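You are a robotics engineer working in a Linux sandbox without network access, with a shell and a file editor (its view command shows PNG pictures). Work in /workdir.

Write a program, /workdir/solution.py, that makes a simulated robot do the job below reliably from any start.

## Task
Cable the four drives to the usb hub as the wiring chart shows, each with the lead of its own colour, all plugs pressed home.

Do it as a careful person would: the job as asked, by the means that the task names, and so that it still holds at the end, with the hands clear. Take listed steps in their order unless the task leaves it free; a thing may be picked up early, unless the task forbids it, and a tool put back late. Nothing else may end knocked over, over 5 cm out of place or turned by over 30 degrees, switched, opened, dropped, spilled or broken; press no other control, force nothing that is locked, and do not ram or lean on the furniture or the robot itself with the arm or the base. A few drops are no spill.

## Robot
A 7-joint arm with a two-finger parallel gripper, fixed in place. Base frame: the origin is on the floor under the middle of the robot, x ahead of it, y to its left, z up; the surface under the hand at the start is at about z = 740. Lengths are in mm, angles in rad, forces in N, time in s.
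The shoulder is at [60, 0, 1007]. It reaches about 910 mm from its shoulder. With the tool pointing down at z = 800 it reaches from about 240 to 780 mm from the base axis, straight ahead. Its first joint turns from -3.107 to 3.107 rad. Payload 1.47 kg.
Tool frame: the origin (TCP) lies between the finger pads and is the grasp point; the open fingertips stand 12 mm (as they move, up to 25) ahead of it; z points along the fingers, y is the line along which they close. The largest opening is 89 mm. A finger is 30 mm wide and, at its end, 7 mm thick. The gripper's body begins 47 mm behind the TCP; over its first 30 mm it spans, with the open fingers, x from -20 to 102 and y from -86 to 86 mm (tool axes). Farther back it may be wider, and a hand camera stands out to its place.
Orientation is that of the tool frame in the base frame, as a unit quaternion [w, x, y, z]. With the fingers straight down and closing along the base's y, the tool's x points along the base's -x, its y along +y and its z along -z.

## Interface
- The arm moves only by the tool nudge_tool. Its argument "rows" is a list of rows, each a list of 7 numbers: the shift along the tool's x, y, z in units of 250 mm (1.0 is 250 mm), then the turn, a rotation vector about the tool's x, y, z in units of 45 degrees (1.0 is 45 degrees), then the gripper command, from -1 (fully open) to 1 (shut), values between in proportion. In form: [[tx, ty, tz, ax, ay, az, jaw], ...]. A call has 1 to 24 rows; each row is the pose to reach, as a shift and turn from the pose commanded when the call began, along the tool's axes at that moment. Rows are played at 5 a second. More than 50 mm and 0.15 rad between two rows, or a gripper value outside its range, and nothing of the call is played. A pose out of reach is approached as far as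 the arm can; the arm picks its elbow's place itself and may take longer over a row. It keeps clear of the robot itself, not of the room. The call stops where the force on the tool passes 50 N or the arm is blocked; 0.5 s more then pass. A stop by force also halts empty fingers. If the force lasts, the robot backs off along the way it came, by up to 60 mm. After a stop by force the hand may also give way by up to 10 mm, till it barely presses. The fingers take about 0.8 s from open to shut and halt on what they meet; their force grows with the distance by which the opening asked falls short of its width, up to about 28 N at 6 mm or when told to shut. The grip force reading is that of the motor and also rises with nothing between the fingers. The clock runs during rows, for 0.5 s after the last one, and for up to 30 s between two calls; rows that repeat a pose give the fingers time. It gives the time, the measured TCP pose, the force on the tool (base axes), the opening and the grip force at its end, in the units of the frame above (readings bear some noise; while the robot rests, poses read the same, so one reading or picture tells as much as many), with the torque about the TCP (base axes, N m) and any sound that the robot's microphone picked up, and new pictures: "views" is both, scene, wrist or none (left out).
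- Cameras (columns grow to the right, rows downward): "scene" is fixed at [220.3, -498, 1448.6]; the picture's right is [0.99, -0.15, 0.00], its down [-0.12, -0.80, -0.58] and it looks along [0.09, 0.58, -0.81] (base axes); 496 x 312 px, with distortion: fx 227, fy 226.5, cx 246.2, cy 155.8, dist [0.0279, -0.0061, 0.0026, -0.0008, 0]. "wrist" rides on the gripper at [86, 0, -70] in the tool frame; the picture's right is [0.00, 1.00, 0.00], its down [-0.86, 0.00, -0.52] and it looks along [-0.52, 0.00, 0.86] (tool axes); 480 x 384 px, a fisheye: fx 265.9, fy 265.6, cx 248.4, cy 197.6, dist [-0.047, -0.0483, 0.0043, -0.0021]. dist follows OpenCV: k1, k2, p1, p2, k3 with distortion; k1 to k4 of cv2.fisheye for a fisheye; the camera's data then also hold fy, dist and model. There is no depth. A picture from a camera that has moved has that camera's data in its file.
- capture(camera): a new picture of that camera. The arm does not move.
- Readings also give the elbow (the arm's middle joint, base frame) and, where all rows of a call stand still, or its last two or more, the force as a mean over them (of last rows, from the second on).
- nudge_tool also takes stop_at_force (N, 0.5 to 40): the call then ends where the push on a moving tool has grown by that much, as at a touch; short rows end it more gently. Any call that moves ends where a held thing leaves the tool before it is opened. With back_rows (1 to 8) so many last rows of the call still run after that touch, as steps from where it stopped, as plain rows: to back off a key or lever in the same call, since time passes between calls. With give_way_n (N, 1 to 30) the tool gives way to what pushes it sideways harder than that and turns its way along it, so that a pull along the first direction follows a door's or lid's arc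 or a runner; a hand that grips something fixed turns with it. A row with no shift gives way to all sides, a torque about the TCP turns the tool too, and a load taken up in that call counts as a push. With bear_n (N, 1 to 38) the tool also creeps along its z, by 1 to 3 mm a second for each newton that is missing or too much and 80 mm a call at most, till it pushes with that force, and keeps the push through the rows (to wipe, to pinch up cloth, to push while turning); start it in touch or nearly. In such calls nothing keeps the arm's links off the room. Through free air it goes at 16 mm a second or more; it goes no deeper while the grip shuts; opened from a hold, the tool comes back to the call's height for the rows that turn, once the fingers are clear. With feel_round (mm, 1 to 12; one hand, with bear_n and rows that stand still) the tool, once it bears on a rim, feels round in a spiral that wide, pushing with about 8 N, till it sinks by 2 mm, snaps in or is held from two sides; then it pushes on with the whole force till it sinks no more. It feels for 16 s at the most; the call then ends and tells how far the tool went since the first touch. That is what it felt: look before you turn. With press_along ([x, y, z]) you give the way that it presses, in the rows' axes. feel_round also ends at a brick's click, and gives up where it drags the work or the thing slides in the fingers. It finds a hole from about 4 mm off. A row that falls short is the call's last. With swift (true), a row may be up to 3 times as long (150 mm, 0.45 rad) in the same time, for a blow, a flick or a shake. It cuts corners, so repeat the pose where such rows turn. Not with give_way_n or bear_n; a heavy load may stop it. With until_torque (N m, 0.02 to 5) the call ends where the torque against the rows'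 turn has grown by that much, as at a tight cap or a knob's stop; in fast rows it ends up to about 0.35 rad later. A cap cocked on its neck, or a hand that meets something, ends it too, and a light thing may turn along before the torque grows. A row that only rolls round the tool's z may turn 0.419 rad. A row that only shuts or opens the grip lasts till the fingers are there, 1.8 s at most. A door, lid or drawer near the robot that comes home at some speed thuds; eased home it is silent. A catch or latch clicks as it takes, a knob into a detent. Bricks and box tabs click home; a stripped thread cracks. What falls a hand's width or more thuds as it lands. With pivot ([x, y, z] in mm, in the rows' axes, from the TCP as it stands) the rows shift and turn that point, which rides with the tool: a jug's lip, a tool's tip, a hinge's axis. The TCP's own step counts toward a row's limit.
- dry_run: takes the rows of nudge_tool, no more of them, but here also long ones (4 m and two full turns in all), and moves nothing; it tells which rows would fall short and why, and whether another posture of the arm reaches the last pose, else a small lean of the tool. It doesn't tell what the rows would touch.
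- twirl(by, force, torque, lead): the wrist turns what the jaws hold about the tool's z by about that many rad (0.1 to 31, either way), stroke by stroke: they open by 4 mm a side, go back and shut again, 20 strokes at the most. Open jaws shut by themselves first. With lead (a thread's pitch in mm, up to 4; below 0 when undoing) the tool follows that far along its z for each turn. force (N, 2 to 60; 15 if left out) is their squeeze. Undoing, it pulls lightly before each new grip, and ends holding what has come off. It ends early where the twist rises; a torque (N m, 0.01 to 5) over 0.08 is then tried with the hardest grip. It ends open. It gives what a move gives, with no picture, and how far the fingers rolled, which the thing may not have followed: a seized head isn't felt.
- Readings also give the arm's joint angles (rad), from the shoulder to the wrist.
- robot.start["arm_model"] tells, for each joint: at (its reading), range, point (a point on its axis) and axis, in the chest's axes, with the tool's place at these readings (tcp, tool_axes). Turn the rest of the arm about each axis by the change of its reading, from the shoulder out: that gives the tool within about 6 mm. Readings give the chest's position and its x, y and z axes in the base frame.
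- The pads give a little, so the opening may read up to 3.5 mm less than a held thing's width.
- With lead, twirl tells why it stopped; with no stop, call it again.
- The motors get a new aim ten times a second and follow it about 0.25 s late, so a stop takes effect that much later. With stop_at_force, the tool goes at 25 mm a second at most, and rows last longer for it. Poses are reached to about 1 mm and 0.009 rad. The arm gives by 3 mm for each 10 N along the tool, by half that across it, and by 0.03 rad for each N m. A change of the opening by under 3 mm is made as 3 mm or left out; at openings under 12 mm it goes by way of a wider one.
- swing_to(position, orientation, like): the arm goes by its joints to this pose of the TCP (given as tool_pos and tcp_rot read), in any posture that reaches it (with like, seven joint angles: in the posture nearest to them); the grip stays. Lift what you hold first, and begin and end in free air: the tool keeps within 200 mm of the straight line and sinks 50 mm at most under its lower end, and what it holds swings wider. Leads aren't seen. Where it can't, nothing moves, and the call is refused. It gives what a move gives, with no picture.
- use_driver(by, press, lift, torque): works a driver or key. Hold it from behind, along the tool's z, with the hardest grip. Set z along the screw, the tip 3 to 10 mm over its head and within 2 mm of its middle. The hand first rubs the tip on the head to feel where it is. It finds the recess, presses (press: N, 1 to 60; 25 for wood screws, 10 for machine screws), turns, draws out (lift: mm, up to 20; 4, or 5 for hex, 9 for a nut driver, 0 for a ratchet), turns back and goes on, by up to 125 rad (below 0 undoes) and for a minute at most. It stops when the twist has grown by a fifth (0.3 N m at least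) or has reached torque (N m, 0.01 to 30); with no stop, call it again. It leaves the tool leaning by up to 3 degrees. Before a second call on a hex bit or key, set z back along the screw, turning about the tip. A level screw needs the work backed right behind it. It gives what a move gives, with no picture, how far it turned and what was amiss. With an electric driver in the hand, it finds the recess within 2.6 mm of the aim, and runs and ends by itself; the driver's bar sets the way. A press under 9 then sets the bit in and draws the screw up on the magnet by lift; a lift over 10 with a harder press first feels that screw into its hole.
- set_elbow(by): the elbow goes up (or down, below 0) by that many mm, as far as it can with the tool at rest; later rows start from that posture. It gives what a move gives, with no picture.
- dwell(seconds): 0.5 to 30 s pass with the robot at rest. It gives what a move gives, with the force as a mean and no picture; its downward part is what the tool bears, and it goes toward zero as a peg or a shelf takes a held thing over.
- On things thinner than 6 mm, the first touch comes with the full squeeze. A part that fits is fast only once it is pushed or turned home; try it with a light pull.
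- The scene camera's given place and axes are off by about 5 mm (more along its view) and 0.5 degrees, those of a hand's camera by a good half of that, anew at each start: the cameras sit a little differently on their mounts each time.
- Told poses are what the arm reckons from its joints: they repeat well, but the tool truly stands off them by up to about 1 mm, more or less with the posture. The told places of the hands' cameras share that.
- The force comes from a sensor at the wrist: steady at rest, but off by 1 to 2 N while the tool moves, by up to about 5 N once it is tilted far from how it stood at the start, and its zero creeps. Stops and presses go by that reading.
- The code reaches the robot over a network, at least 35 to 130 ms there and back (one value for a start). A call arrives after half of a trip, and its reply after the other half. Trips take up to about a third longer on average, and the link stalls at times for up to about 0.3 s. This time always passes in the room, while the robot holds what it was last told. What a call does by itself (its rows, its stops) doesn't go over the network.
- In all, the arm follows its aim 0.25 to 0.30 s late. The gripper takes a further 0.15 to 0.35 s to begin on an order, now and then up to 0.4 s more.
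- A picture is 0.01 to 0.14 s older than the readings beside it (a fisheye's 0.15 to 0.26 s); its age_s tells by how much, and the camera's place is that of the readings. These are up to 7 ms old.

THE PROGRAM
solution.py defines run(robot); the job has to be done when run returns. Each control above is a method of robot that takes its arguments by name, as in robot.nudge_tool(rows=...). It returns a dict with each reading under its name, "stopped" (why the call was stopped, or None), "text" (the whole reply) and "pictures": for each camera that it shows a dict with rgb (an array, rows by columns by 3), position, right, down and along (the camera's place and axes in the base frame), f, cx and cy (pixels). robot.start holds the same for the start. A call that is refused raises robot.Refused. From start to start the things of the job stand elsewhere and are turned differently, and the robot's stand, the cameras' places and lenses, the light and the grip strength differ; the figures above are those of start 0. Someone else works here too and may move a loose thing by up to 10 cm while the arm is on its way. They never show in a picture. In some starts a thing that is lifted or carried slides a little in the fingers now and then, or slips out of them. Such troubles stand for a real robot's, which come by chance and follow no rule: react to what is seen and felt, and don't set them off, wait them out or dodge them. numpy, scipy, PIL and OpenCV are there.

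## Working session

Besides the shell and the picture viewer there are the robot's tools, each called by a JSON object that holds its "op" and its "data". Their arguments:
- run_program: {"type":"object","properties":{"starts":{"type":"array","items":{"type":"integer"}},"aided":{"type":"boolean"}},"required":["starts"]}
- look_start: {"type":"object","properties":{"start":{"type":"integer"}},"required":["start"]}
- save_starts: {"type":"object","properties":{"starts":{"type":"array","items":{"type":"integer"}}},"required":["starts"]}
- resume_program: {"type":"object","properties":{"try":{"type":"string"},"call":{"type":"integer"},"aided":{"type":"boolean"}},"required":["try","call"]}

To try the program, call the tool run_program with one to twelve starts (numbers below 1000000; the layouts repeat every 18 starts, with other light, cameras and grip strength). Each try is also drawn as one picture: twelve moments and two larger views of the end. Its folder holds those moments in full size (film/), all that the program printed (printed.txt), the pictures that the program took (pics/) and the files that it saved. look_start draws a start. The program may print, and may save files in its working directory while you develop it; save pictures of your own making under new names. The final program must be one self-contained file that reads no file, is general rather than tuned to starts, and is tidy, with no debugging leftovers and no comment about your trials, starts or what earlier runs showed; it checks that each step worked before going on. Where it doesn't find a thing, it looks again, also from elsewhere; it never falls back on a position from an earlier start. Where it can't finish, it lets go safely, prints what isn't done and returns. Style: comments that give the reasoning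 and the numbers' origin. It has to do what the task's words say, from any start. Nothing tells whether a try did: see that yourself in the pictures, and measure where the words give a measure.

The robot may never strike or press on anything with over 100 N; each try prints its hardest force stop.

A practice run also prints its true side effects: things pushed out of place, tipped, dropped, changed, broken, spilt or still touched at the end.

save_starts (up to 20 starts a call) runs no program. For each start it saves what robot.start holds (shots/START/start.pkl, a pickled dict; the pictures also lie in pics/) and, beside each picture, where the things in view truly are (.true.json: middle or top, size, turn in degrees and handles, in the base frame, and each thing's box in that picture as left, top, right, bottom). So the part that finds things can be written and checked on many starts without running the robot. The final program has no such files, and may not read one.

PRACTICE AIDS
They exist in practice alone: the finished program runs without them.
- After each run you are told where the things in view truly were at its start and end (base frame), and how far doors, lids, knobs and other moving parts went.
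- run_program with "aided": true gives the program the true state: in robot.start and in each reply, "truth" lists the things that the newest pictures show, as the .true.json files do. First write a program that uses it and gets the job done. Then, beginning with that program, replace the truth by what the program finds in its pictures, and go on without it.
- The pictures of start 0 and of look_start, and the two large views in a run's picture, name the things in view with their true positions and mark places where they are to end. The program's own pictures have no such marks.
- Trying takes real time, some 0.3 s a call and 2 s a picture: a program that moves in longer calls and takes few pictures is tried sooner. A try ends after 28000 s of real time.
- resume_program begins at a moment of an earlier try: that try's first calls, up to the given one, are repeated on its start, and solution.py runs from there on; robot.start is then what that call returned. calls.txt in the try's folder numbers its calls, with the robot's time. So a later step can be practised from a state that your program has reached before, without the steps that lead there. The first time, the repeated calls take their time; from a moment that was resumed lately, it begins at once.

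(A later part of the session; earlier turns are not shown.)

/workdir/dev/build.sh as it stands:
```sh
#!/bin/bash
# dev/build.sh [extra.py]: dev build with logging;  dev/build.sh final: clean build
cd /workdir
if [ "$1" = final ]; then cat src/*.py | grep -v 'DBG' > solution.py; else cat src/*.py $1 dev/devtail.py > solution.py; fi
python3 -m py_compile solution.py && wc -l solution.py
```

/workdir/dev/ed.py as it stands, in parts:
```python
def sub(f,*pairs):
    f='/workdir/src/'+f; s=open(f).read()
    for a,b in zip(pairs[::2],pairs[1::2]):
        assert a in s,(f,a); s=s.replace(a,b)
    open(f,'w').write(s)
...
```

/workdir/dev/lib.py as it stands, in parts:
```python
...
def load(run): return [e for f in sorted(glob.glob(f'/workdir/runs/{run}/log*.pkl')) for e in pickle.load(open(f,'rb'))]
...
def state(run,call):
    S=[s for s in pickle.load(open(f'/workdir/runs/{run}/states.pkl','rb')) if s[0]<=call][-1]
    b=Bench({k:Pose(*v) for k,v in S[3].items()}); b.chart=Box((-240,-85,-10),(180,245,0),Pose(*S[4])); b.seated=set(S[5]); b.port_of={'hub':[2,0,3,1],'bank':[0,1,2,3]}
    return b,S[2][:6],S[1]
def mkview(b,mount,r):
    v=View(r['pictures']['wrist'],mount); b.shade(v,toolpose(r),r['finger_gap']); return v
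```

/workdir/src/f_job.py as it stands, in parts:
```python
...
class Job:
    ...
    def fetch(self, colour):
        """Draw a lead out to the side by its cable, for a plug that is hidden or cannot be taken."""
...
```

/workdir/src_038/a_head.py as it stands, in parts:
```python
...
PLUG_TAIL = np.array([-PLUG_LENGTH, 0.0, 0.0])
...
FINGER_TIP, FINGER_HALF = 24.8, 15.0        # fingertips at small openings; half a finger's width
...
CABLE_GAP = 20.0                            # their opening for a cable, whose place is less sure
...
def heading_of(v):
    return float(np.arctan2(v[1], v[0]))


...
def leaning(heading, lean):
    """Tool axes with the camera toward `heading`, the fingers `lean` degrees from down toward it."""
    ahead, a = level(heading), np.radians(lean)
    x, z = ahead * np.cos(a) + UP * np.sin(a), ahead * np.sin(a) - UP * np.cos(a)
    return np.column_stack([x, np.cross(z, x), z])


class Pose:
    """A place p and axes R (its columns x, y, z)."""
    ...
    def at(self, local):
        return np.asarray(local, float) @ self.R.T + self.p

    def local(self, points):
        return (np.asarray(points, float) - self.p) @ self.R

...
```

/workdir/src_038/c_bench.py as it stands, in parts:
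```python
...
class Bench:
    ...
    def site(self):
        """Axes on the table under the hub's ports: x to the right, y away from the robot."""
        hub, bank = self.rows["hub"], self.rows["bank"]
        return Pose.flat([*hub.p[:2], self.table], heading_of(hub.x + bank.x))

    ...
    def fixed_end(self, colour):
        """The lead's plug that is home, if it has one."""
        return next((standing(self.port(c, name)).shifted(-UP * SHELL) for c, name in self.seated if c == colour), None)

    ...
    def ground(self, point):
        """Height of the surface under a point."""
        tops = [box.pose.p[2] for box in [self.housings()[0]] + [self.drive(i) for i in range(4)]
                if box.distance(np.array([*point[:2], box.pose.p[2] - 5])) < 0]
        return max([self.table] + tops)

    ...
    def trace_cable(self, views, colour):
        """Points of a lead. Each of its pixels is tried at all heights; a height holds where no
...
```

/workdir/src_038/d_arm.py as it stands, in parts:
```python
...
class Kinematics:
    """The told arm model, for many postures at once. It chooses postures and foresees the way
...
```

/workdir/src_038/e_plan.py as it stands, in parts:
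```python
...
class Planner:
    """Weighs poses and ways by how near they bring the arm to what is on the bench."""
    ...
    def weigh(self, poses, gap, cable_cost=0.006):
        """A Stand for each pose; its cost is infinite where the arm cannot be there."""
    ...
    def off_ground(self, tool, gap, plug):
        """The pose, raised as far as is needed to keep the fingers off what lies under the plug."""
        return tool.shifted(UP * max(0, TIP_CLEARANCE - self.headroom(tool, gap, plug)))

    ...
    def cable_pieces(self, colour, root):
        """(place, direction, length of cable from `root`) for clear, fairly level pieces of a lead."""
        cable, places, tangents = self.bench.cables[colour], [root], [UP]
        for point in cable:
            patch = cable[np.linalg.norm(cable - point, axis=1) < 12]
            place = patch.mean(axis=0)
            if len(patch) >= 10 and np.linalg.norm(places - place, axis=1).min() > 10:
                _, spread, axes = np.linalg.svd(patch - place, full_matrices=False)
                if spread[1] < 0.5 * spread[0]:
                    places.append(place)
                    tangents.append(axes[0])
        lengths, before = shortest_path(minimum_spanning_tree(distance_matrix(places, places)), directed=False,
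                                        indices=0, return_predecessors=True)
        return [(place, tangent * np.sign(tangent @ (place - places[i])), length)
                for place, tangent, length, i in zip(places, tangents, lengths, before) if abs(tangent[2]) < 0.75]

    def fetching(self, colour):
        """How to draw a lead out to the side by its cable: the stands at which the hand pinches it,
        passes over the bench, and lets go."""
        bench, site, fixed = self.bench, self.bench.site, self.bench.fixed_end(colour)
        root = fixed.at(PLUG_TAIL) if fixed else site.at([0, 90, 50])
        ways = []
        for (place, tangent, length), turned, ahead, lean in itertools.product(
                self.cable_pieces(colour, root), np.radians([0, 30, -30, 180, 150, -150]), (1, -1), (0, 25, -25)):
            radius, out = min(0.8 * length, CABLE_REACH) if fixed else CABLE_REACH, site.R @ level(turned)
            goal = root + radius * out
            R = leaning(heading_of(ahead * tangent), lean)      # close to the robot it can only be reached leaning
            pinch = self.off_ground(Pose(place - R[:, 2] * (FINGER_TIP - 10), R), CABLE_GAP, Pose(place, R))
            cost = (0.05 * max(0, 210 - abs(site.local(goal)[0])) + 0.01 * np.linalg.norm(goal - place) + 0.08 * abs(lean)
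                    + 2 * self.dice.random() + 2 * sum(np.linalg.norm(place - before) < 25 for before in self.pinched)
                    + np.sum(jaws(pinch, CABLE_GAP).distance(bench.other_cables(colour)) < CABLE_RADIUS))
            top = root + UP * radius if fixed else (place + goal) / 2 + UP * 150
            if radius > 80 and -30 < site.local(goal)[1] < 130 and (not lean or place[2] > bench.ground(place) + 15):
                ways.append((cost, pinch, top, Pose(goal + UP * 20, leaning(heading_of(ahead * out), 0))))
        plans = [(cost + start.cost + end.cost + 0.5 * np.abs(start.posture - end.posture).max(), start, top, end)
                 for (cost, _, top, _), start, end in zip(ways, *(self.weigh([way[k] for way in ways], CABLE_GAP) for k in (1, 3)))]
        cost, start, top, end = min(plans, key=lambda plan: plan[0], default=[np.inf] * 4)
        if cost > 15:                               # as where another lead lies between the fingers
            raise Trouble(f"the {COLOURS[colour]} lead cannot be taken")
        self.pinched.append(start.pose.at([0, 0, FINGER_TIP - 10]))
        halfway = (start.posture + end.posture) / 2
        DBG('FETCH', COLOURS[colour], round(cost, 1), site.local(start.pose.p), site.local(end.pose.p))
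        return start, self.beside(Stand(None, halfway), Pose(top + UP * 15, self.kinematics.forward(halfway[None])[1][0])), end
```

```bash
cd /workdir; cp -r src src_039; dev/build.sh final; cp solution.py final_039.py; grep -E "DO |TROUBLE|FETCH" runs/046_start319/dbg.txt | cut -c1-150 | head -120
```

```text
2063 solution.py
[78] DO yellow hub N52/4a0 direct 4.4 way 1
[158] DO yellow bank N45/4a0 direct -15.0 way -1
[232] DO green bank N58/4a0 direct 6.0 way -1
[256] TROUBLE a move ended early (stopped in row 5: the held thing left the tool; the commanded pose is now the measured one) 
[285] DO blue hub N45/4a0 direct 6.1 way 1
[379] DO blue bank N52/4a0 direct -15.9 way 1
[448] DO green hub N45/4a0 direct 7.8 way 1
[501] TROUBLE the green plug slipped: the fingers are 4 mm apart 
[531] DO red Stage B0/4a0 direct 8.0 way 0
[583] DO red hub N58/4a0 direct 4.0 way -1
[604] TROUBLE the red lead was not lifted (stopped in row 8: the held thing left the tool; the commanded pose is now the measured one) 
[633] DO red hub N52/4a0 direct 6.1 way -1
[718] DO red bank N15/12a0 direct -15.8 way -1
[740] TROUBLE a move ended early (stopped in row 2: the held thing left the tool; the commanded pose is now the measured one) 
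[768] DO red Fetch - fetch way 0
[768] FETCH red 8.4 [128.5 -73.   54.7] [157.4   1.  102. ]
[799] TROUBLE inspect a pose is out of reach
[804] DO red Fetch - fetch way 0
[804] FETCH red 8.6 [107.2 -42.5 133.8] [135.9   1.  102. ]
[815] TROUBLE a move ended early (stopped in row 7: the force on the tool changed by as much as was asked; the commanded pose now lies on the row's li
[849] TROUBLE inspect a pose is out of reach
[854] DO red Fetch - fetch way 0
[854] TROUBLE the red lead cannot be taken 
[874] TROUBLE inspect a pose is out of reach
[879] DO green hub N48/8a0 direct 8.4 way 1
[951] TROUBLE inspect a pose is out of reach
[966] DO green bank N30/18a0 direct -15.1 way 1
[1036] TROUBLE inspect a pose is out of reach
[1043] DO red Fetch - fetch way 0
[1043] FETCH red 9.9 [ 88.1 -37.1 160.2] [113.2   1.  102. ]
[1077] TROUBLE inspect a pose is out of reach
[1082] DO red Fetch - fetch way 0
[1082] FETCH red 8.9 [ 88.7 -12.8 143.8] [ 93.4  42.8 102. ]
[1089] TROUBLE the red cable was missed 
[1122] TROUBLE inspect a pose is out of reach
[1127] DO red Fetch - fetch way 0
[1127] FETCH red 10.7 [ 87.8 -15.8 141.8] [101.1   1.  102. ]
[1135] TROUBLE the red cable was missed 
[1160] TROUBLE inspect a pose is out of reach
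[1165] DO red Fetch - fetch way 0
[1165] FETCH red 7.1 [-27.8 186.9 115.5] [184.2   0.9 102. ]
[1173] TROUBLE the red cable was missed 
[1196] TROUBLE inspect a pose is out of reach
[1206] DO red Fetch - fetch way 0
[1206] FETCH red 7.2 [-27.4 180.9 115.5] [154.6  78.1 102. ]
[1213] TROUBLE the red cable was missed 
[1234] TROUBLE inspect a pose is out of reach
[1243] DO red Fetch - fetch way 0
[1243] FETCH red 13.1 [ 88.5 -18.4 139.5] [103.2   1.  102. ]
[1275] TROUBLE inspect a pose is out of reach
[1280] DO red Fetch - fetch way 0
[1280] FETCH red 14.7 [105.8 -21.8 130.5] [116.9   1.  102. ]
[1312] TROUBLE inspect a pose is out of reach
[1318] DO red Fetch - fetch way 0
[1318] FETCH red 11.9 [109.6 -20.7 128. ] [128.9   1.  102. ]
[1352] TROUBLE inspect a pose is out of reach
[1357] DO red Fetch - fetch way 0
[1357] TROUBLE the red lead cannot be taken 
[1376] TROUBLE inspect a pose is out of reach
[1381] DO red Fetch - fetch way 0
[1381] TROUBLE the red lead cannot be taken 
[1401] TROUBLE inspect a pose is out of reach
[1406] DO red Fetch - fetch way 0
[1406] FETCH red 7.9 [-28.7 152.5 115.5] [131.8  65.  102. ]
[1415] TROUBLE the red cable was missed 
[1441] TROUBLE inspect a pose is out of reach
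[1448] DO red Fetch - fetch way 0
[1448] TROUBLE the red lead cannot be taken 
[1470] TROUBLE inspect a pose is out of reach
[1475] DO red Fetch - fetch way 0
[1475] FETCH red 12.0 [110.2 -10.4 128.6] [114.9   0.9 102. ]
[1507] TROUBLE inspect a pose is out of reach
[1512] DO red Fetch - fetch way 0
[1512] TROUBLE the red lead cannot be taken 
[1533] TROUBLE inspect a pose is out of reach
[1538] DO red Fetch - fetch way 0
[1538] TROUBLE the red lead cannot be taken 
[1558] TROUBLE inspect a pose is out of reach
[1563] DO red Fetch - fetch way 0
[1563] TROUBLE the red lead cannot be taken 
[1583] TROUBLE inspect a pose is out of reach
[1588] DO red Fetch - fetch way 0
[1588] TROUBLE the red lead cannot be taken 
[1610] TROUBLE inspect a pose is out of reach
[1615] DO red Fetch - fetch way 0
[1615] TROUBLE the red lead cannot be taken 
[1639] TROUBLE inspect a pose is out of reach
[1643] DO red Fetch - fetch way 0
[1643] TROUBLE the red lead cannot be taken 
[1665] TROUBLE inspect a pose is out of reach
[1670] DO red Fetch - fetch way 0
[1670] TROUBLE the red lead cannot be taken 
[1694] TROUBLE inspect a pose is out of reach
[1699] DO red Fetch - fetch way 0
[1699] FETCH red 14.8 [ 86.2  -5.8 136.5] [101.6   0.9 102. ]
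[1708] TROUBLE a move ended early (stopped in row 5: the force on the tool changed by as much as was asked; the commanded pose now lies on the row's l
[1729] TROUBLE inspect a pose is out of reach
[1735] DO red Fetch - fetch way 0
[1735] TROUBLE the red lead cannot be taken 
[1758] TROUBLE inspect a pose is out of reach
[1763] DO red Fetch - fetch way 0
[1763] TROUBLE the red lead cannot be taken 
[1784] TROUBLE inspect a pose is out of reach
[1789] DO red Fetch - fetch way 0
[1789] TROUBLE the red lead cannot be taken 
[1811] TROUBLE inspect a pose is out of reach
[1816] DO red Fetch - fetch way 0
[1816] TROUBLE the red lead cannot be taken 
[1836] TROUBLE inspect a pose is out of reach
[1841] DO red Fetch - fetch way 0
[1841] TROUBLE the red lead cannot be taken 
[1862] TROUBLE inspect a pose is out of reach
[1867] DO red Fetch - fetch way 0
[1867] TROUBLE the red lead cannot be taken 
[1891] TROUBLE inspect a pose is out of reach
[1896] DO red Fetch - fetch way 0
[1896] FETCH red 7.2 [-27.7 176.8 115.5] [151.7  76.4 102. ]
[1903] TROUBLE the red cable was missed 
[1924] TROUBLE inspect a pose is out of reach
[1932] DO red Fetch - fetch way 0
```

```bash
cd /workdir; grep -E "DO |TROUBLE|FETCH" runs/046_start319/dbg.txt | grep -v "inspect\|Fetch -" | cut -c1-130 | tail -32; grep -E "^\[(76[0-9]|79[0-9]|80[0-4]|103[0-9]|104[0-3]|135[0-7])\]" runs/046_start319/dbg.txt | cut -c1-200; cat dev/sv.py | head -40
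```

```text
[1816] TROUBLE the red lead cannot be taken 
[1841] TROUBLE the red lead cannot be taken 
[1867] TROUBLE the red lead cannot be taken 
[1896] FETCH red 7.2 [-27.7 176.8 115.5] [151.7  76.4 102. ]
[1903] TROUBLE the red cable was missed 
[1932] TROUBLE the red lead cannot be taken 
[1957] FETCH red 6.7 [-28.  171.9 115.5] [148.   74.2 102. ]
[1964] TROUBLE the red cable was missed 
[1997] TROUBLE the red lead cannot be taken 
[2024] TROUBLE the red lead cannot be taken 
[2048] TROUBLE the red lead cannot be taken 
[2073] TROUBLE the red lead cannot be taken 
[2098] TROUBLE the red lead cannot be taken 
[2128] TROUBLE the red lead cannot be taken 
[2153] TROUBLE the red lead cannot be taken 
[2181] TROUBLE the red lead cannot be taken 
[2208] FETCH red 6.8 [ 89.  -31.4  73.5] [201.5 105.2 102. ]
[2218] TROUBLE a move ended early (stopped in row 5: the force on the tool changed by as much as was asked; the commanded pose now
[2253] DO red bank B15/4a0 direct 57.3 way -1
[2279] TROUBLE the fingers are 0 mm apart, not 16 mm as on a plug 
[2320] DO red bank N15/12b0 direct 60.5 way -1
[2338] TROUBLE the hand met something 
[2365] DO red Stage B-40/4b0 direct 62.4 way 0
[2396] TROUBLE a move ended early (stopped in row 5: the held thing left the tool; the commanded pose is now the measured one) 
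[2425] DO red bank B30/4a0 direct 62.2 way -1
[2447] TROUBLE a move ended early (stopped in row 4: the held thing left the tool; the commanded pose is now the measured one) 
[2481] DO red bank B30/4a0 direct 66.1 way -1
[2506] TROUBLE the fingers are 0 mm apart, not 16 mm as on a plug 
[2538] FETCH red 7.6 [-75.2 -53.9  77.6] [152.6  77.1 102. ]
[2545] TROUBLE the red cable was missed 
[2581] DO red bank B15/4a0 direct 65.7 way -1
[2648] DO red Pressbank N15/12a2 bank 0.2
[766] SURVEY t 1337.7 hub [376.7  59.3 788.5] -93.5 bank [515.2  41.5 830.5] ['bb', 'bh', 'rh', 'yb', 'yh']
[766]     g [-137.  231.    8.] h77 err[-0.6 -0.7  0. ] tdip15 dip14 roll0 | [-197.  -63.    4.] h-109 err[ 1.1 -0.2 -1. ] tdip5 dip-0 roll0
[768]     HEIGHTS bb0/1 yb0/2 bh0/2 gh-53/75 rh0/1 yh0/0 []
[768] DO red Fetch - fetch way 0
[768] FETCH red 8.4 [128.5 -73.   54.7] [157.4   1.  102. ]
[799] SURVEY t 1402.7 hub [377.2  58.9 788.5] -93.7 bank [515.5  41.1 830.5] ['bb', 'bh', 'rh', 'yb', 'yh']
[799]     r [ 98. -16.   9.] h102 err[0.5 0.7 1.4] tdip18 dip17 roll0
[799]     g [-198.  -64.    4.] h-108 err[ 1.4 -0.6 -1. ] tdip5 dip-0 roll0 | [-139.  231.    4.] h77 err[-0.2  0.7 -3. ] tdip15 dip-0 roll0
[799] TROUBLE inspect a pose is out of reach
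[802]   inspected 1 0.82 err[0.8 0.7 1.4] tdip18 dip17 roll2 
[804]     HEIGHTS yb0/2 bh0/2 gh-55/85 rh0/2 [[377.0, 59.0]]
[804] DO red Fetch - fetch way 0
[804] FETCH red 8.6 [107.2 -42.5 133.8] [135.9   1.  102. ]
[1036]   searched hub [-0.   0.1  0. ] 11
[1036] SURVEY t 1820.5 hub [377.2  58.9 788.5] -93.7 bank [515.4  41.5 830.5] ['bb', 'bh', 'gb', 'gh', 'rh', 'yb', 'yh']
[1036]     r [ 96. -10.  10.] h90 err[-0.7  0.9  0.8] tdip24 dip22 roll0
[1036] TROUBLE inspect a pose is out of reach
[1036]   route [[18.0, 63.0, 274.0], [117.0, 33.0, 123.0]] [ 1 17] 21 [95.]
[1041]   inspected 1 0.82 err[-0.9  0.7  0.1] tdip24 dip21 roll-0 
[1043]     HEIGHTS bb0/2 bh0/1 gh0/1 rh0/3 yh0/0 [[377.0, 59.0]]
[1043] DO red Fetch - fetch way 0
[1043] FETCH red 9.9 [ 88.1 -37.1 160.2] [113.2   1.  102. ]
[1352]   searched hub [-0.2 -0.   0. ] 10
[1352] SURVEY t 2430.6 hub [376.9  59.7 788.5] -93.5 bank [515.   41.4 830.5] ['bb', 'bh', 'gb', 'gh', 'rh', 'yb', 'yh']
[1352]     r [94. 40.  4.] h92 err[-1.1  1.   1. ] tdip0 dip-0 roll0
[1352] TROUBLE inspect a pose is out of reach
[1355]   inspected 1 0.82 err[-0.4  1.   1.4] tdip0 dip1 roll-2 
[1357]     HEIGHTS bb0/2 gb0/2 yb0/1 bh0/1 gh0/1 rh0/2 yh0/0 [[377.0, 59.0]]
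[1357] DO red Fetch - fetch way 0
[1357] TROUBLE the red lead cannot be taken 
# sv.py cols scale RUN:call:side ... : the survey picture nearest to the given side (l, r, L, R = far, c)
exec(open('/workdir/dev/lib.py').read())
ims=[]; cache={}
for spec in sys.argv[3:]:
    run,call,sides=spec.split(':'); run=run if 'start' in run else run.replace('_','_start')
    L=cache.setdefault(run,None) or load(run); cache[run]=L; b,mount,k=state(run,int(call))
    for s in sides:
        w=b.site.at({'l':(-220,0,300),'r':(220,0,300),'L':(-160,190,300),'R':(160,190,300),'c':(0,-20,380),'C':(0,150,380)}[s])
        n,r=min(L[k-6:k],key=lambda e:np.linalg.norm(e[1]['pictures']['wrist']['position']-w))
        im=cv2.resize(np.ascontiguousarray(r['pictures']['wrist']['rgb'][:300,20:470,::-1]),None,fx=float(sys.argv[2]),fy=float(sys.argv[2]),interpolation=cv2.INTER_CUBIC)
        cv2.putText(im,run[9:]+':'+call,(5,20),0,0.6,(0,0,255),2); ims.append(im)
mosaic(ims,int(sys.argv[1]))
```

```bash
cd /workdir; export OMP_NUM_THREADS=1; python3 dev/sv.py 3 1.2 046_319:766:rRc 046_319:1036:rRc 046_319:1352:rRc
```

```text
(no output)
```

View /workdir/v/m.png

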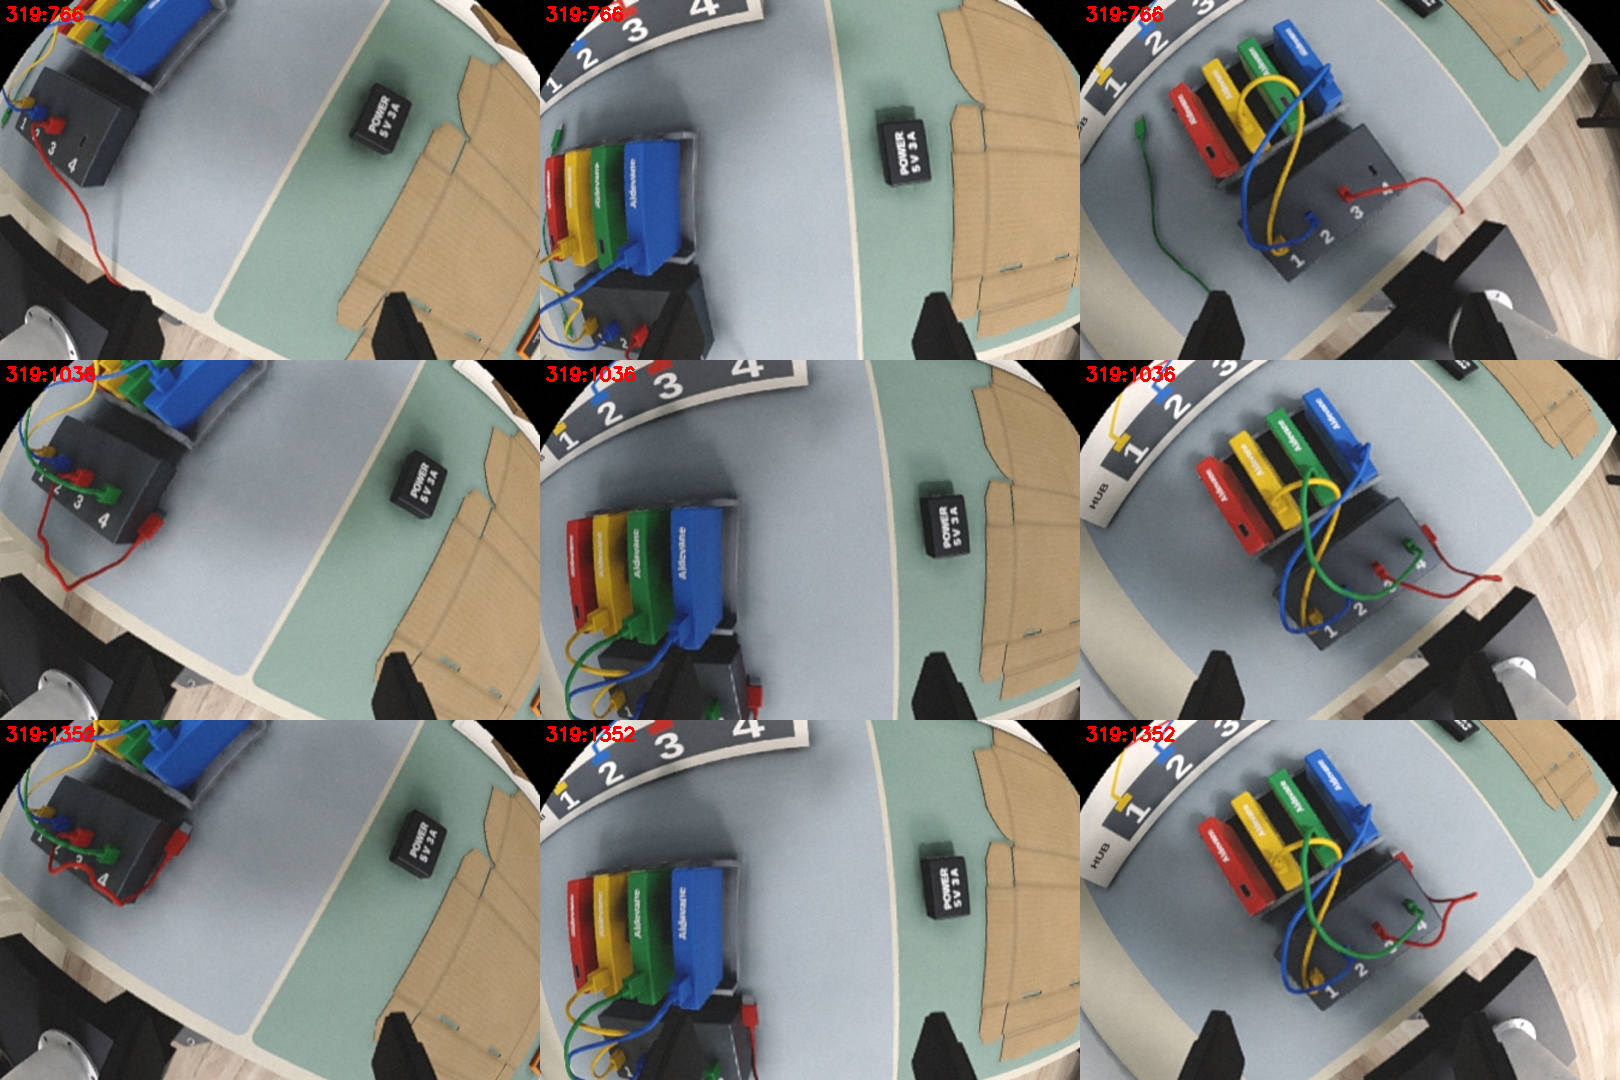

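```bash
cd /workdir; cat dev/t40.py; grep -l FETCH runs/0[3-4]*/dbg.txt | while read f; do echo $f $(grep -E "DO .* Fetch" $f | sed 's/\] DO /:/; s/ Fetch.*//; s/\[//' | head -6 | tr '\n' ' '); done
```

```text
exec(open('/workdir/dev/lib.py').read())
VERB=True
run_='036_start212'
L=load(run_); S=pickle.load(open(f'/workdir/runs/{run_}/states.pkl','rb'))
start=pickle.load(open(f'/workdir/runs/{run_}/start.pkl','rb'))
K=Kinematics(start)
for call in (2061,2513,2532,2556,2580,2600,2623,2649):
    s=[s for s in S if s[0]<=call][-1]
    b,mount,k=state(run_,s[0]); b.port_of=s[6]
    V=[mkview(b,mount,r) for _,r in L[k-6:k]]
    b.cables=[b.trace_cable(V,c) for c in range(4)]
    P=Planner(K,b); t=time.time()
    try: r=P.fetching(2); print(call, r[0].pose.z, r[0].posture, r[1].posture, r[2].posture, round(time.time()-t,1))
    except Trouble as e: print(call,e)
runs/030_start22/dbg.txt 1306:green 1564:green 1603:green 1627:green 1687:green 1744:green
runs/030_start25/dbg.txt 682:blue
runs/031_start29/dbg.txt 697:red
runs/031_start30/dbg.txt 873:green 966:green
runs/031_start34/dbg.txt 425:yellow
runs/031_start43/dbg.txt 684:red
runs/032_start112/dbg.txt 628:red 697:red 738:red 989:red 1029:red 1118:red
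runs/032_start121/dbg.txt 556:blue 1115:red
runs/032_start125/dbg.txt 700:red 807:red
runs/035_start202/dbg.txt 474:yellow
runs/036_start199/dbg.txt 975:green
runs/036_start210/dbg.txt 1106:green
runs/036_start212/dbg.txt 2063:green 2098:green 2132:green 2515:green 2534:green 2558:green
runs/046_start313/dbg.txt 939:green
runs/046_start319/dbg.txt 768:red 804:red 854:red 1043:red 1082:red 1127:red
```

```bash
cd /workdir; export OMP_NUM_THREADS=1; cat > dev/t46.py <<'EOF'
# cache the cables at fetch states, then plan
exec(open('/workdir/dev/lib.py').read())
import os,re
CASES=[('030_start22',1306,2),('030_start22',1603,2),('030_start25',682,3),('031_start29',697,0),('031_start30',873,2),('031_start34',425,1),('031_start43',684,0),('032_start112',628,0),('032_start112',738,0),('032_start112',1029,0),('032_start121',556,3),('032_start121',1115,0),('032_start125',700,0),('035_start202',474,1),('036_start199',975,2),('036_start210',1106,2),('036_start212',2063,2),('036_start212',2534,2),('046_start313',939,2),('046_start319',768,0),('046_start319',804,0),('046_start319',854,0),('046_start319',1043,0),('046_start319',1165,0),('046_start319',1357,0),('046_start319',1538,0),('046_start319',1643,0),('046_start319',1896,0)]
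if not os.path.exists('v/fetch.pkl'):
    C={}; cache=(None,None)
    for run_,call,c in CASES:
        try:
            if cache[0]!=run_: cache=(run_,load(run_))
            L=cache[1]; S=pickle.load(open(f'/workdir/runs/{run_}/states.pkl','rb'))
            s=[s for s in S if s[0]<=call][-1]
            b,mount,k=state(run_,s[0])
            if len(s)>6: b.port_of=s[6]
            V=[mkview(b,mount,r) for _,r in L[k-6:k]]
            C[run_,call]=([b.trace_cable(V,c) for c in range(4)],b.port_of)
        except Exception as e: print(run_,call,'skip',repr(e))
    pickle.dump(C,open('v/fetch.pkl','wb'))
C=pickle.load(open('v/fetch.pkl','rb'))
def DBG(*a):
    if a[0]=='FETCH': print('   ',*a[2:],end=' ')
for run_,call,c in CASES:
    if (run_,call) not in C: continue
    K=Kinematics(pickle.load(open(f'/workdir/runs/{run_}/start.pkl','rb')))
    b,_,_=state(run_,call); b.cables,b.port_of=C[run_,call]
    P=Planner(K,b); t=time.time(); print(run_,call,end='')
    try: r=P.fetching(c); print('z',r[0].pose.z@b.site.R, round(time.time()-t,1))
    except Trouble as e: print('   ',e)
EOF
python3 dev/t46.py
```

```text
030_start22 1306    7.8 [-56.2 -56.4  81.2] [178.   63.3 102. ] z [ 0.  0. -1.] 0.3
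030_start22 1603    7.6 [160.4 -25.   97.9] [170.2  46.6 102. ] z [ 0.2 -0.4 -0.9] 0.1
030_start25 682    0.9 [-224.4  -13.7   31.7] [-212.6    0.   102. ] z [ 0.  0. -1.] 0.2
031_start29 697    2.4 [-222.7  -52.3   25.5] [-194.    -0.6  102. ] z [ 0.  0. -1.] 0.6
031_start30 873    1.1 [219.4   4.8  64.1] [215.8   4.3 102. ] z [ 0.  0. -1.] 0.4
031_start34 425    1.5 [-178.6  122.6   49.2] [-211.6  108.5  144. ] z [ 0.  0. -1.] 0.4
031_start43 684    2.5 [244.9 -18.8  25.5] [236.   -0.1 102. ] z [ 0.  0. -1.] 0.5
032_start112 628    8.0 [-32.8  62.4 125.9] [102.4  46.  102. ] z [ 0.  0. -1.] 0.3
032_start112 738    5.5 [-38.7 141.7 115.5] [192.9  98.2 102. ] z [ 0.  0. -1.] 0.3
032_start112 1029    6.6 [-89.7 -32.5  73.5] [-175.1   -1.   102. ] z [ 0.  0. -1.] 0.3
032_start121 556    1.3 [-219.4  -40.    25.5] [-217.7   -1.1  102. ] z [ 0.  0. -1.] 0.3
032_start121 1115    4.6 [-44.6  -5.5 111.7] [-215.   90.   70.] z [ 0.4  0.1 -0.9] 0.4
032_start125 700    1.2 [204.1 -39.1  25.5] [215.3   0.2 102. ] z [ 0.  0. -1.] 0.4
035_start202 474    2.2 [-180.3  106.7   54.4] [-199.2  105.9  144. ] z [ 0.  0. -1.] 0.5
036_start199 975    1.3 [229.9 -49.8  25.5] [278.   -0.8 102. ] z [ 0.  0. -1.] 0.2
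036_start210 1106    2.0 [310.1   3.7  25.5] [249.2 108.1 102. ] z [ 0.  0. -1.] 0.3
036_start212 2063    0.7 [-232.8   98.9   29.5] [-215.   90.   70.] z [ 0.  0. -1.] 0.1
036_start212 2534    the green lead cannot be taken
046_start313 939    2.3 [131.3  82.   86.4] [202.1  79.9 102. ] z [ 0.  0. -1.] 0.5
046_start319 768    8.5 [128.5 -73.   54.7] [157.4   1.  102. ] z [ 0.1 -0.4 -0.9] 0.4
046_start319 804    9.0 [ 99.5 -36.8 140. ] [126.8   1.  102. ] z [ 0.3 -0.3 -0.9] 0.3
046_start319 854    the red lead cannot be taken
046_start319 1043    9.8 [ 93.3 -40.6 161.6] [100.8  47.1 102. ] z [ 0.  0. -1.] 0.2
046_start319 1165    8.8 [102.6 -26.4 136. ] [105.1  49.5 102. ] z [ 0.  0. -1.] 0.3
046_start319 1357    7.9 [107.7  -6.7 135.3] [104.  49. 102.] z [ 0.  0. -1.] 0.2
046_start319 1538    8.1 [102.5 -12.  135.3] [114.3   1.  102. ] z [ 0.  0. -1.] 0.2
046_start319 1643    8.7 [ 99.8 -10.6 134.1] [112.2   1.  102. ] z [ 0.  0. -1.] 0.2
046_start319 1896    7.1 [-27.5 178.8 115.5] [153.3  77.3 102. ] z [ 0.  0. -1.] 0.2
```

```bash
cd /workdir; export OMP_NUM_THREADS=1; python3 - <<'EOF'
exec(open('dev/ed.py').read())
sub('e_plan.py',
'for clear, fairly level pieces of a lead."""','for clearly seen pieces of a lead."""',
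'''        lengths, before = shortest_path(minimum_spanning_tree(distance_matrix(places, places)), directed=False,
                                        indices=0, return_predecessors=True)
''','''        links = minimum_spanning_tree(distance_matrix(places, places)).toarray()
        links[links > 120] = 0                      # less than that is ever hidden; beyond, it is a speck of the same colour
        lengths, before = shortest_path(links, directed=False, indices=0, return_predecessors=True)
''' if 0 else '''        lengths, before = shortest_path(minimum_spanning_tree(distance_matrix(places, places)), directed=False,
                                        indices=0, return_predecessors=True)
''',
'in zip(places, tangents, lengths, before) if abs(tangent[2]) < 0.75]','in zip(places, tangents, lengths, before) if length]',
'(1, -1), (0, 25, -25)):','(1, -1), (0, 25, -25, 50, -50)):',
'''            if radius > 80 and -30 < site.local(goal)[1] < 130 and (not lean or place[2] > bench.ground(place) + 15):
''','''            across = abs(pinch.z @ tangent) < 0.75 and (not lean or place[2] > bench.ground(place) + 15)
            if across and radius > 80 and -30 < site.local(goal)[1] < 130:
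''')
EOF
python3 dev/t46.py
```

```text
030_start22 1306    7.3 [-56.2 -56.4  81.2] [195.7  -3.1 102. ] z [ 0.  0. -1.] 0.3
030_start22 1603    9.0 [160.4 -25.   97.9] [170.2  46.6 102. ] z [ 0.2 -0.4 -0.9] 0.2
030_start25 682    1.3 [-224.4  -13.7   31.7] [-212.6    0.   102. ] z [ 0.  0. -1.] 0.3
031_start29 697    2.6 [-192.1  -35.2   25.5] [-182.5   -0.6  102. ] z [ 0.  0. -1.] 0.7
031_start30 873    1.7 [214.4  -5.   63.9] [207.    4.3 102. ] z [ 0.  0. -1.] 0.7
031_start34 425    1.7 [-185.9  116.    45.4] [-220.   108.5  144. ] z [ 0.  0. -1.] 0.7
031_start43 684    3.2 [244.9 -18.8  25.5] [207.2 107.4 102. ] z [ 0.  0. -1.] 0.6
032_start112 628    7.5 [-92.4 104.1 120.8] [-111.8   75.6  102. ] z [ 0.  0. -1.] 0.5
032_start112 738    5.9 [-38.7 141.7 115.5] [219.5  -1.1 102. ] z [ 0.  0. -1.] 0.4
032_start112 1029    7.3 [-89.7 -32.5  73.5] [217.1  -1.  102. ] z [ 0.  0. -1.] 0.5
032_start121 556    1.1 [-228.7  -43.9   25.5] [-226.6   -1.1  102. ] z [ 0.  0. -1.] 0.5
032_start121 1115    3.0 [-38.5  -4.2 113.1] [-215.   90.   70.] z [ 0.  0. -1.] 0.5
032_start125 700    1.8 [228.2  -3.4  25.5] [236.    0.2 102. ] z [ 0.  0. -1.] 0.5
035_start202 474    1.9 [-185.8  100.1   48.6] [-207.5  105.9  144. ] z [ 0.  0. -1.] 0.7
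036_start199 975    1.3 [211.1 -57.5  25.5] [274.8  -0.8 102. ] z [ 0.  0. -1.] 0.2
036_start210 1106    1.3 [310.1   3.7  25.5] [278.    0.6 102. ] z [ 0.  0. -1.] 0.4
036_start212 2063    0.9 [-255.6   90.6   25.5] [-215.   90.   70.] z [ 0.  0. -1.] 0.2
036_start212 2534    the green lead cannot be taken
046_start313 939    3.0 [131.3  82.   86.4] [202.1  79.9 102. ] z [ 0.  0. -1.] 0.7
046_start319 768    9.3 [108.9 -41.8  80. ] [117.8   1.  102. ] z [ 0.  0. -1.] 0.5
046_start319 804    8.8 [104.5 -40.5 141.3] [126.8   1.  102. ] z [ 0.  0. -1.] 0.5
046_start319 854    11.8 [ 91.9 -55.4 111.2] [143.5   0.9 102. ] z [ 0.8 -0.1 -0.6] 0.4
046_start319 1043    10.0 [ 93.3 -40.6 161.6] [113.2   1.  102. ] z [ 0.  0. -1.] 0.4
046_start319 1165    8.8 [102.6 -26.4 136. ] [105.1  49.5 102. ] z [ 0.  0. -1.] 0.6
046_start319 1357    7.9 [107.7  -6.7 135.3] [104.  49. 102.] z [ 0.  0. -1.] 0.4
046_start319 1538    8.3 [102.5 -12.  135.3] [101.8  47.7 102. ] z [ 0.  0. -1.] 0.5
046_start319 1643    8.2 [ 99.8 -10.6 134.1] [112.2   1.  102. ] z [ 0.  0. -1.] 0.4
046_start319 1896    7.3 [-27.5 178.8 115.5] [153.3  77.3 102. ] z [ 0.  0. -1.] 0.5
```

```bash
cd /workdir; export OMP_NUM_THREADS=1; cat > dev/t47.py <<'EOF'
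exec(open('/workdir/dev/lib.py').read())
C=pickle.load(open('v/fetch.pkl','rb'))
for run_,call,c in [('046_start319',804,0),('046_start319',1043,0),('046_start319',1357,0),('046_start319',1643,0)]:
    K=Kinematics(pickle.load(open(f'/workdir/runs/{run_}/start.pkl','rb')))
    b,_,_=state(run_,call); b.cables,b.port_of=C[run_,call]
    P=Planner(K,b); print(run_,call,len(b.cables[c]))
    for place,t,l in sorted(P.cable_pieces(c,b.fixed_end(c).at(PLUG_TAIL)),key=lambda p:p[2]):
        if l<100: continue
        out=[]
        for ahead in (1,-1):
            for lean in (0,25,-25,50,-50):
                R=leaning(heading_of(ahead*t),lean)
                pinch=P.off_ground(Pose(place-R[:,2]*(FINGER_TIP-10),R),CABLE_GAP,Pose(place,R))
                out.append('  -' if abs(pinch.z@t)>0.75 else f'{P.weigh([pinch],CABLE_GAP)[0].cost:3.0f}')
        print('  ',b.site.local(place).round(),t@b.site.R,round(l),*out)
EOF
python3 dev/t47.py
```

```text
046_start319 804 472
   [ 79. -32. 142.] [ 1.   0.  -0.1] 100   2   1   1   -   1   2   1   1   1   -
   [ 90. -33. 139.] [ 0.9 -0.2 -0.4] 111   2   1   2   -   1   2   2   1   1   -
   [ 97. -36. 133.] [ 0.6 -0.4 -0.7] 122   2   - inf   - inf   2 inf   - inf   -
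   [105. -41. 127.] [ 0.6 -0.5 -0.6] 132   2   - inf   - inf   2 inf   - inf   -
   [112. -46. 120.] [ 0.7 -0.5 -0.5] 144   2   - inf   - inf   2 inf   - inf   -
   [119. -52. 113.] [ 0.3 -0.4 -0.9] 155   -   - inf   - inf   - inf   - inf   -
   [115. -60.  79.] [-0.2 -0.  -1. ] 190   -   -   -   -   2   -   -   -   2   -
   [-28. 185.  74.] [ 0.1  0.9 -0.3] 191 inf inf inf   - inf inf inf inf inf   -
   [113. -60.  67.] [-0.2 -0.  -1. ] 202   -   -   -   - inf   -   -   -   2   -
   [111. -61.  56.] [-0.2 -0.1 -1. ] 214   -   -   -   - inf   -   -   - inf   -
   [109. -61.  44.] [-0.1  0.1 -1. ] 226   -   -   -   - inf   -   -   - inf   -
   [106. -56.  26.] [-0.1  0.6 -0.8] 244   -   - inf   - inf   - inf   - inf   -
   [105. -48.  19.] [-0.2  0.8 -0.5] 255 inf   - inf   - inf inf inf   - inf   -
   [103. -37.  15.] [-0.1  1.  -0.1] 267 inf inf inf   - inf inf inf inf inf   -
   [104. -20.   2.] [-0.1  1.   0. ] 289 inf inf inf   -   - inf inf inf   -   -
046_start319 1043 347
   [ 93. -41. 147.] [ 0.8 -0.5 -0.3] 115   2   0 inf   - inf   2 inf   0 inf   -
   [101. -57.  87.] [-0.  0. -1.] 140   -   -   - inf inf   -   -   -   1 inf
   [100. -56.  76.] [-0.2  0.1 -1. ] 151   -   -   -   - inf   -   -   -   2   -
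   [ 98. -55.  62.] [-0.1  0.  -1. ] 166   -   -   -   2 inf   -   -   - inf   2
   [ 97. -54.  49.] [-0.1  0.2 -1. ] 178   -   -   -   - inf   -   -   - inf   -
   [ 97. -51.  39.] [ 0.   0.3 -0.9] 189   -   - inf   - inf   - inf   - inf   -
   [ 97. -41.  27.] [ 0.   0.9 -0.5] 204 inf   - inf   - inf inf inf   - inf   -
   [ 97. -32.  22.] [ 0.1  0.9 -0.5] 215 inf   - inf   - inf inf inf   - inf   -
   [103. -11.   2.] [-0.  1.  0.] 244 inf inf inf   -   - inf inf inf   -   -
046_start319 1357 359
   [ 94.  -4. 121.] [ 1.  -0.1  0.3] 106   1   0   1   0   -   1   1   1   -   1
   [108.  -7. 120.] [ 0.7 -0.2 -0.7] 120   1   -   1   -   1   1   1   -   1   -
   [114.  -9. 113.] [ 0.5 -0.3 -0.9] 130   -   -   2   -   2   -   2   -   2   -
   [111. -18.  71.] [-0.3 -0.  -0.9] 172   -   -   2   - inf   -   2   - inf   -
   [109. -18.  60.] [-0.2  0.  -1. ] 184   -   -   -   - inf   -   -   - inf   -
   [105. -17.  47.] [-0.3  0.1 -1. ] 197   -   - inf   - inf   - inf   - inf   -
   [100. -16.  31.] [-0.3  0.2 -0.9] 215   -   - inf   - inf   - inf   - inf   -
   [ 97. -13.  21.] [-0.1  0.2 -1. ] 225   -   -   -   - inf   -   -   - inf   -
   [94. -8.  3.] [ 0.   1.  -0.1] 244 inf inf inf   - inf inf inf inf inf   -
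   [94.  3.  2.] [0. 1. 0.] 255 inf inf inf   -   - inf inf inf   -   -
   [95. 15.  2.] [0.1 1.  0. ] 267 inf inf inf   -   - inf inf inf   -   -
046_start319 1643 333
   [100. -11. 119.] [ 0.8 -0.4 -0.4] 114   1   -   2   -   2   1   2   -   2   -
   [107. -14. 112.] [ 0.5 -0.3 -0.8] 124   -   -   2   -   2   -   2   -   2   -
   [-31. 121.  75.] [ 0.1  1.  -0.1] 131 inf inf inf   - inf inf inf inf inf   -
   [110. -17. 103.] [ 0.1 -0.4 -0.9] 135   -   - inf   - inf   - inf   - inf   -
   [-30. 134.  74.] [ 0.1  1.  -0.2] 144 inf inf inf   - inf inf inf inf inf   -
   [108. -21.  89.] [-0.3 -0.1 -1. ] 149   -   -   -   -   2   -   -   -   2   -
   [104. -21.  76.] [-0.3  0.  -0.9] 163   -   -   1   - inf   -   1   - inf   -
   [101. -21.  66.] [-0.3  0.1 -0.9] 174   -   -   2   - inf   -   1   - inf   -
   [ 98. -19.  56.] [-0.2  0.2 -1. ] 184   -   - inf   - inf   - inf   - inf   -
   [ 95. -18.  46.] [-0.3  0.  -1. ] 195   -   -   -   - inf   -   -   - inf   -
   [ 91. -14.  26.] [-0.   0.6 -0.8] 215   -   - inf   - inf   - inf   - inf   -
   [112.  43.   2.] [0.5 0.9 0. ] 280 inf inf inf   -   - inf inf inf   -   -
```

```bash
cd /workdir; export OMP_NUM_THREADS=1; python3 - <<'EOF'
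exec(open('dev/ed.py').read())
sub('e_plan.py',
'''            across = abs(pinch.z @ tangent) < 0.75 and (not lean or place[2] > bench.ground(place) + 15)
            if across and radius''','''            graspable = abs(pinch.z @ tangent) < 0.75 and place[2] - bench.ground(place) > (15 if lean else -5)
            if graspable and radius''',
'+ 0.08 * abs(lean)\n','+ min(0.08 * abs(lean), 2.5)\n',
'# close to the robot it can only be reached leaning','# a steep piece, or one close to the robot, needs a lean')
EOF
python3 dev/t46.py; grep -n "def cable_pieces" -A48 src/e_plan.py
```

```text
030_start22 1306    7.3 [-56.2 -56.4  81.2] [195.7  -3.1 102. ] z [ 0.  0. -1.] 0.4
030_start22 1603    9.0 [160.4 -25.   97.9] [170.2  46.6 102. ] z [ 0.2 -0.4 -0.9] 0.2
030_start25 682    1.3 [-224.4  -13.7   31.7] [-212.6    0.   102. ] z [ 0.  0. -1.] 0.3
031_start29 697    2.6 [-192.1  -35.2   25.5] [-182.5   -0.6  102. ] z [ 0.  0. -1.] 0.7
031_start30 873    1.7 [214.4  -5.   63.9] [207.    4.3 102. ] z [ 0.  0. -1.] 0.6
031_start34 425    1.7 [-185.9  116.    45.4] [-220.   108.5  144. ] z [ 0.  0. -1.] 0.7
031_start43 684    3.2 [244.9 -18.8  25.5] [207.2 107.4 102. ] z [ 0.  0. -1.] 0.6
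032_start112 628    7.5 [-92.4 104.1 120.8] [-111.8   75.6  102. ] z [ 0.  0. -1.] 0.5
032_start112 738    8.1 [-72.3 -22.8  88.4] [-99.2  -1.1 102. ] z [ 0.  0. -1.] 0.4
032_start112 1029    8.0 [-80.7 -29.8  80.5] [-119.4   -1.   102. ] z [ 0.  0. -1.] 0.4
032_start121 556    1.1 [-228.7  -43.9   25.5] [-226.6   -1.1  102. ] z [ 0.  0. -1.] 0.5
032_start121 1115    3.0 [-38.5  -4.2 113.1] [-215.   90.   70.] z [ 0.  0. -1.] 0.7
032_start125 700    1.8 [228.2  -3.4  25.5] [236.    0.2 102. ] z [ 0.  0. -1.] 0.6
035_start202 474    1.9 [-185.8  100.1   48.6] [-207.5  105.9  144. ] z [ 0.  0. -1.] 0.7
036_start199 975    1.3 [211.1 -57.5  25.5] [274.8  -0.8 102. ] z [ 0.  0. -1.] 0.2
036_start210 1106    1.3 [310.1   3.7  25.5] [278.    0.6 102. ] z [ 0.  0. -1.] 0.4
036_start212 2063    0.9 [-255.6   90.6   25.5] [-215.   90.   70.] z [ 0.  0. -1.] 0.2
036_start212 2534    the green lead cannot be taken
046_start313 939    3.0 [131.3  82.   86.4] [202.1  79.9 102. ] z [ 0.  0. -1.] 0.7
046_start319 768    9.3 [108.9 -41.8  80. ] [117.8   1.  102. ] z [ 0.  0. -1.] 0.6
046_start319 804    8.8 [104.5 -40.5 141.3] [126.8   1.  102. ] z [ 0.  0. -1.] 0.6
046_start319 854    10.3 [ 91.9 -55.4 111.2] [143.5   0.9 102. ] z [ 0.8 -0.1 -0.6] 0.4
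046_start319 1043    10.0 [ 93.3 -40.6 161.6] [113.2   1.  102. ] z [ 0.  0. -1.] 0.3
046_start319 1165    8.8 [102.6 -26.4 136. ] [105.1  49.5 102. ] z [ 0.  0. -1.] 0.7
046_start319 1357    7.9 [107.7  -6.7 135.3] [104.  49. 102.] z [ 0.  0. -1.] 0.4
046_start319 1538    8.3 [102.5 -12.  135.3] [101.8  47.7 102. ] z [ 0.  0. -1.] 0.5
046_start319 1643    8.2 [ 99.8 -10.6 134.1] [112.2   1.  102. ] z [ 0.  0. -1.] 0.4
046_start319 1896    9.1 [ 76.3 -14.6 154.1] [ 93.3  42.7 102. ] z [ 0.  0. -1.] 0.6
405:    def cable_pieces(self, colour, root):
406-        """(place, direction, length of cable from `root`) for clearly seen pieces of a lead."""
407-        cable, places, tangents = self.bench.cables[colour], [root], [UP]
408-        for point in cable:
409-            patch = cable[np.linalg.norm(cable - point, axis=1) < 12]
410-            place = patch.mean(axis=0)
411-            if len(patch) >= 10 and np.linalg.norm(places - place, axis=1).min() > 10:
412-                _, spread, axes = np.linalg.svd(patch - place, full_matrices=False)
413-                if spread[1] < 0.5 * spread[0]:
414-                    places.append(place)
415-                    tangents.append(axes[0])
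416-        lengths, before = shortest_path(minimum_spanning_tree(distance_matrix(places, places)), directed=False,
417-                                        indices=0, return_predecessors=True)
418-        return [(place, tangent * np.sign(tangent @ (place - places[i])), length)
419-                for place, tangent, length, i in zip(places, tangents, lengths, before) if length]
420-
421-    def fetching(self, colour):
422-        """How to draw a lead out to the side by its cable: the stands at which the hand pinches it,
423-        passes over the bench, and lets go."""
424-        bench, site, fixed = self.bench, self.bench.site, self.bench.fixed_end(colour)
425-        root = fixed.at(PLUG_TAIL) if fixed else site.at([0, 90, 50])
426-        ways = []
427-        for (place, tangent, length), turned, ahead, lean in itertools.product(
428-                self.cable_pieces(colour, root), np.radians([0, 30, -30, 180, 150, -150]), (1, -1), (0, 25, -25, 50, -50)):
429-            radius, out = min(0.8 * length, CABLE_REACH) if fixed else CABLE_REACH, site.R @ level(turned)
430-            goal = root + radius * out
431-            R = leaning(heading_of(ahead * tangent), lean)      # a steep piece, or one close to the robot, needs a lean
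432-            pinch = self.off_ground(Pose(place - R[:, 2] * (FINGER_TIP - 10), R), CABLE_GAP, Pose(place, R))
433-            cost = (0.05 * max(0, 210 - abs(site.local(goal)[0])) + 0.01 * np.linalg.norm(goal - place) + min(0.08 * abs(lean), 2.5)
434-                    + 2 * self.dice.random() + 2 * sum(np.linalg.norm(place - before) < 25 for before in self.pinched)
435-                    + np.sum(jaws(pinch, CABLE_GAP).distance(bench.other_cables(colour)) < CABLE_RADIUS))
436-            top = root + UP * radius if fixed else (place + goal) / 2 + UP * 150
437-            graspable = abs(pinch.z @ tangent) < 0.75 and place[2] - bench.ground(place) > (15 if lean else -5)
438-            if graspable and radius > 80 and -30 < site.local(goal)[1] < 130:
439-                ways.append((cost, pinch, top, Pose(goal + UP * 20, leaning(heading_of(ahead * out), 0))))
440-        plans = [(cost + start.cost + end.cost + 0.5 * np.abs(start.posture - end.posture).max(), start, top, end)
441-                 for (cost, _, top, _), start, end in zip(ways, *(self.weigh([way[k] for way in ways], CABLE_GAP) for k in (1, 3)))]
442-        cost, start, top, end = min(plans, key=lambda plan: plan[0], default=[np.inf] * 4)
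443-        if cost > 15:                               # as where another lead lies between the fingers
444-            raise Trouble(f"the {COLOURS[colour]} lead cannot be taken")
445-        self.pinched.append(start.pose.at([0, 0, FINGER_TIP - 10]))
446-        halfway = (start.posture + end.posture) / 2
447-        DBG('FETCH', COLOURS[colour], round(cost, 1), site.local(start.pose.p), site.local(end.pose.p))
448-        return start, self.beside(Stand(None, halfway), Pose(top + UP * 15, self.kinematics.forward(halfway[None])[1][0])), end
449-
450-
```

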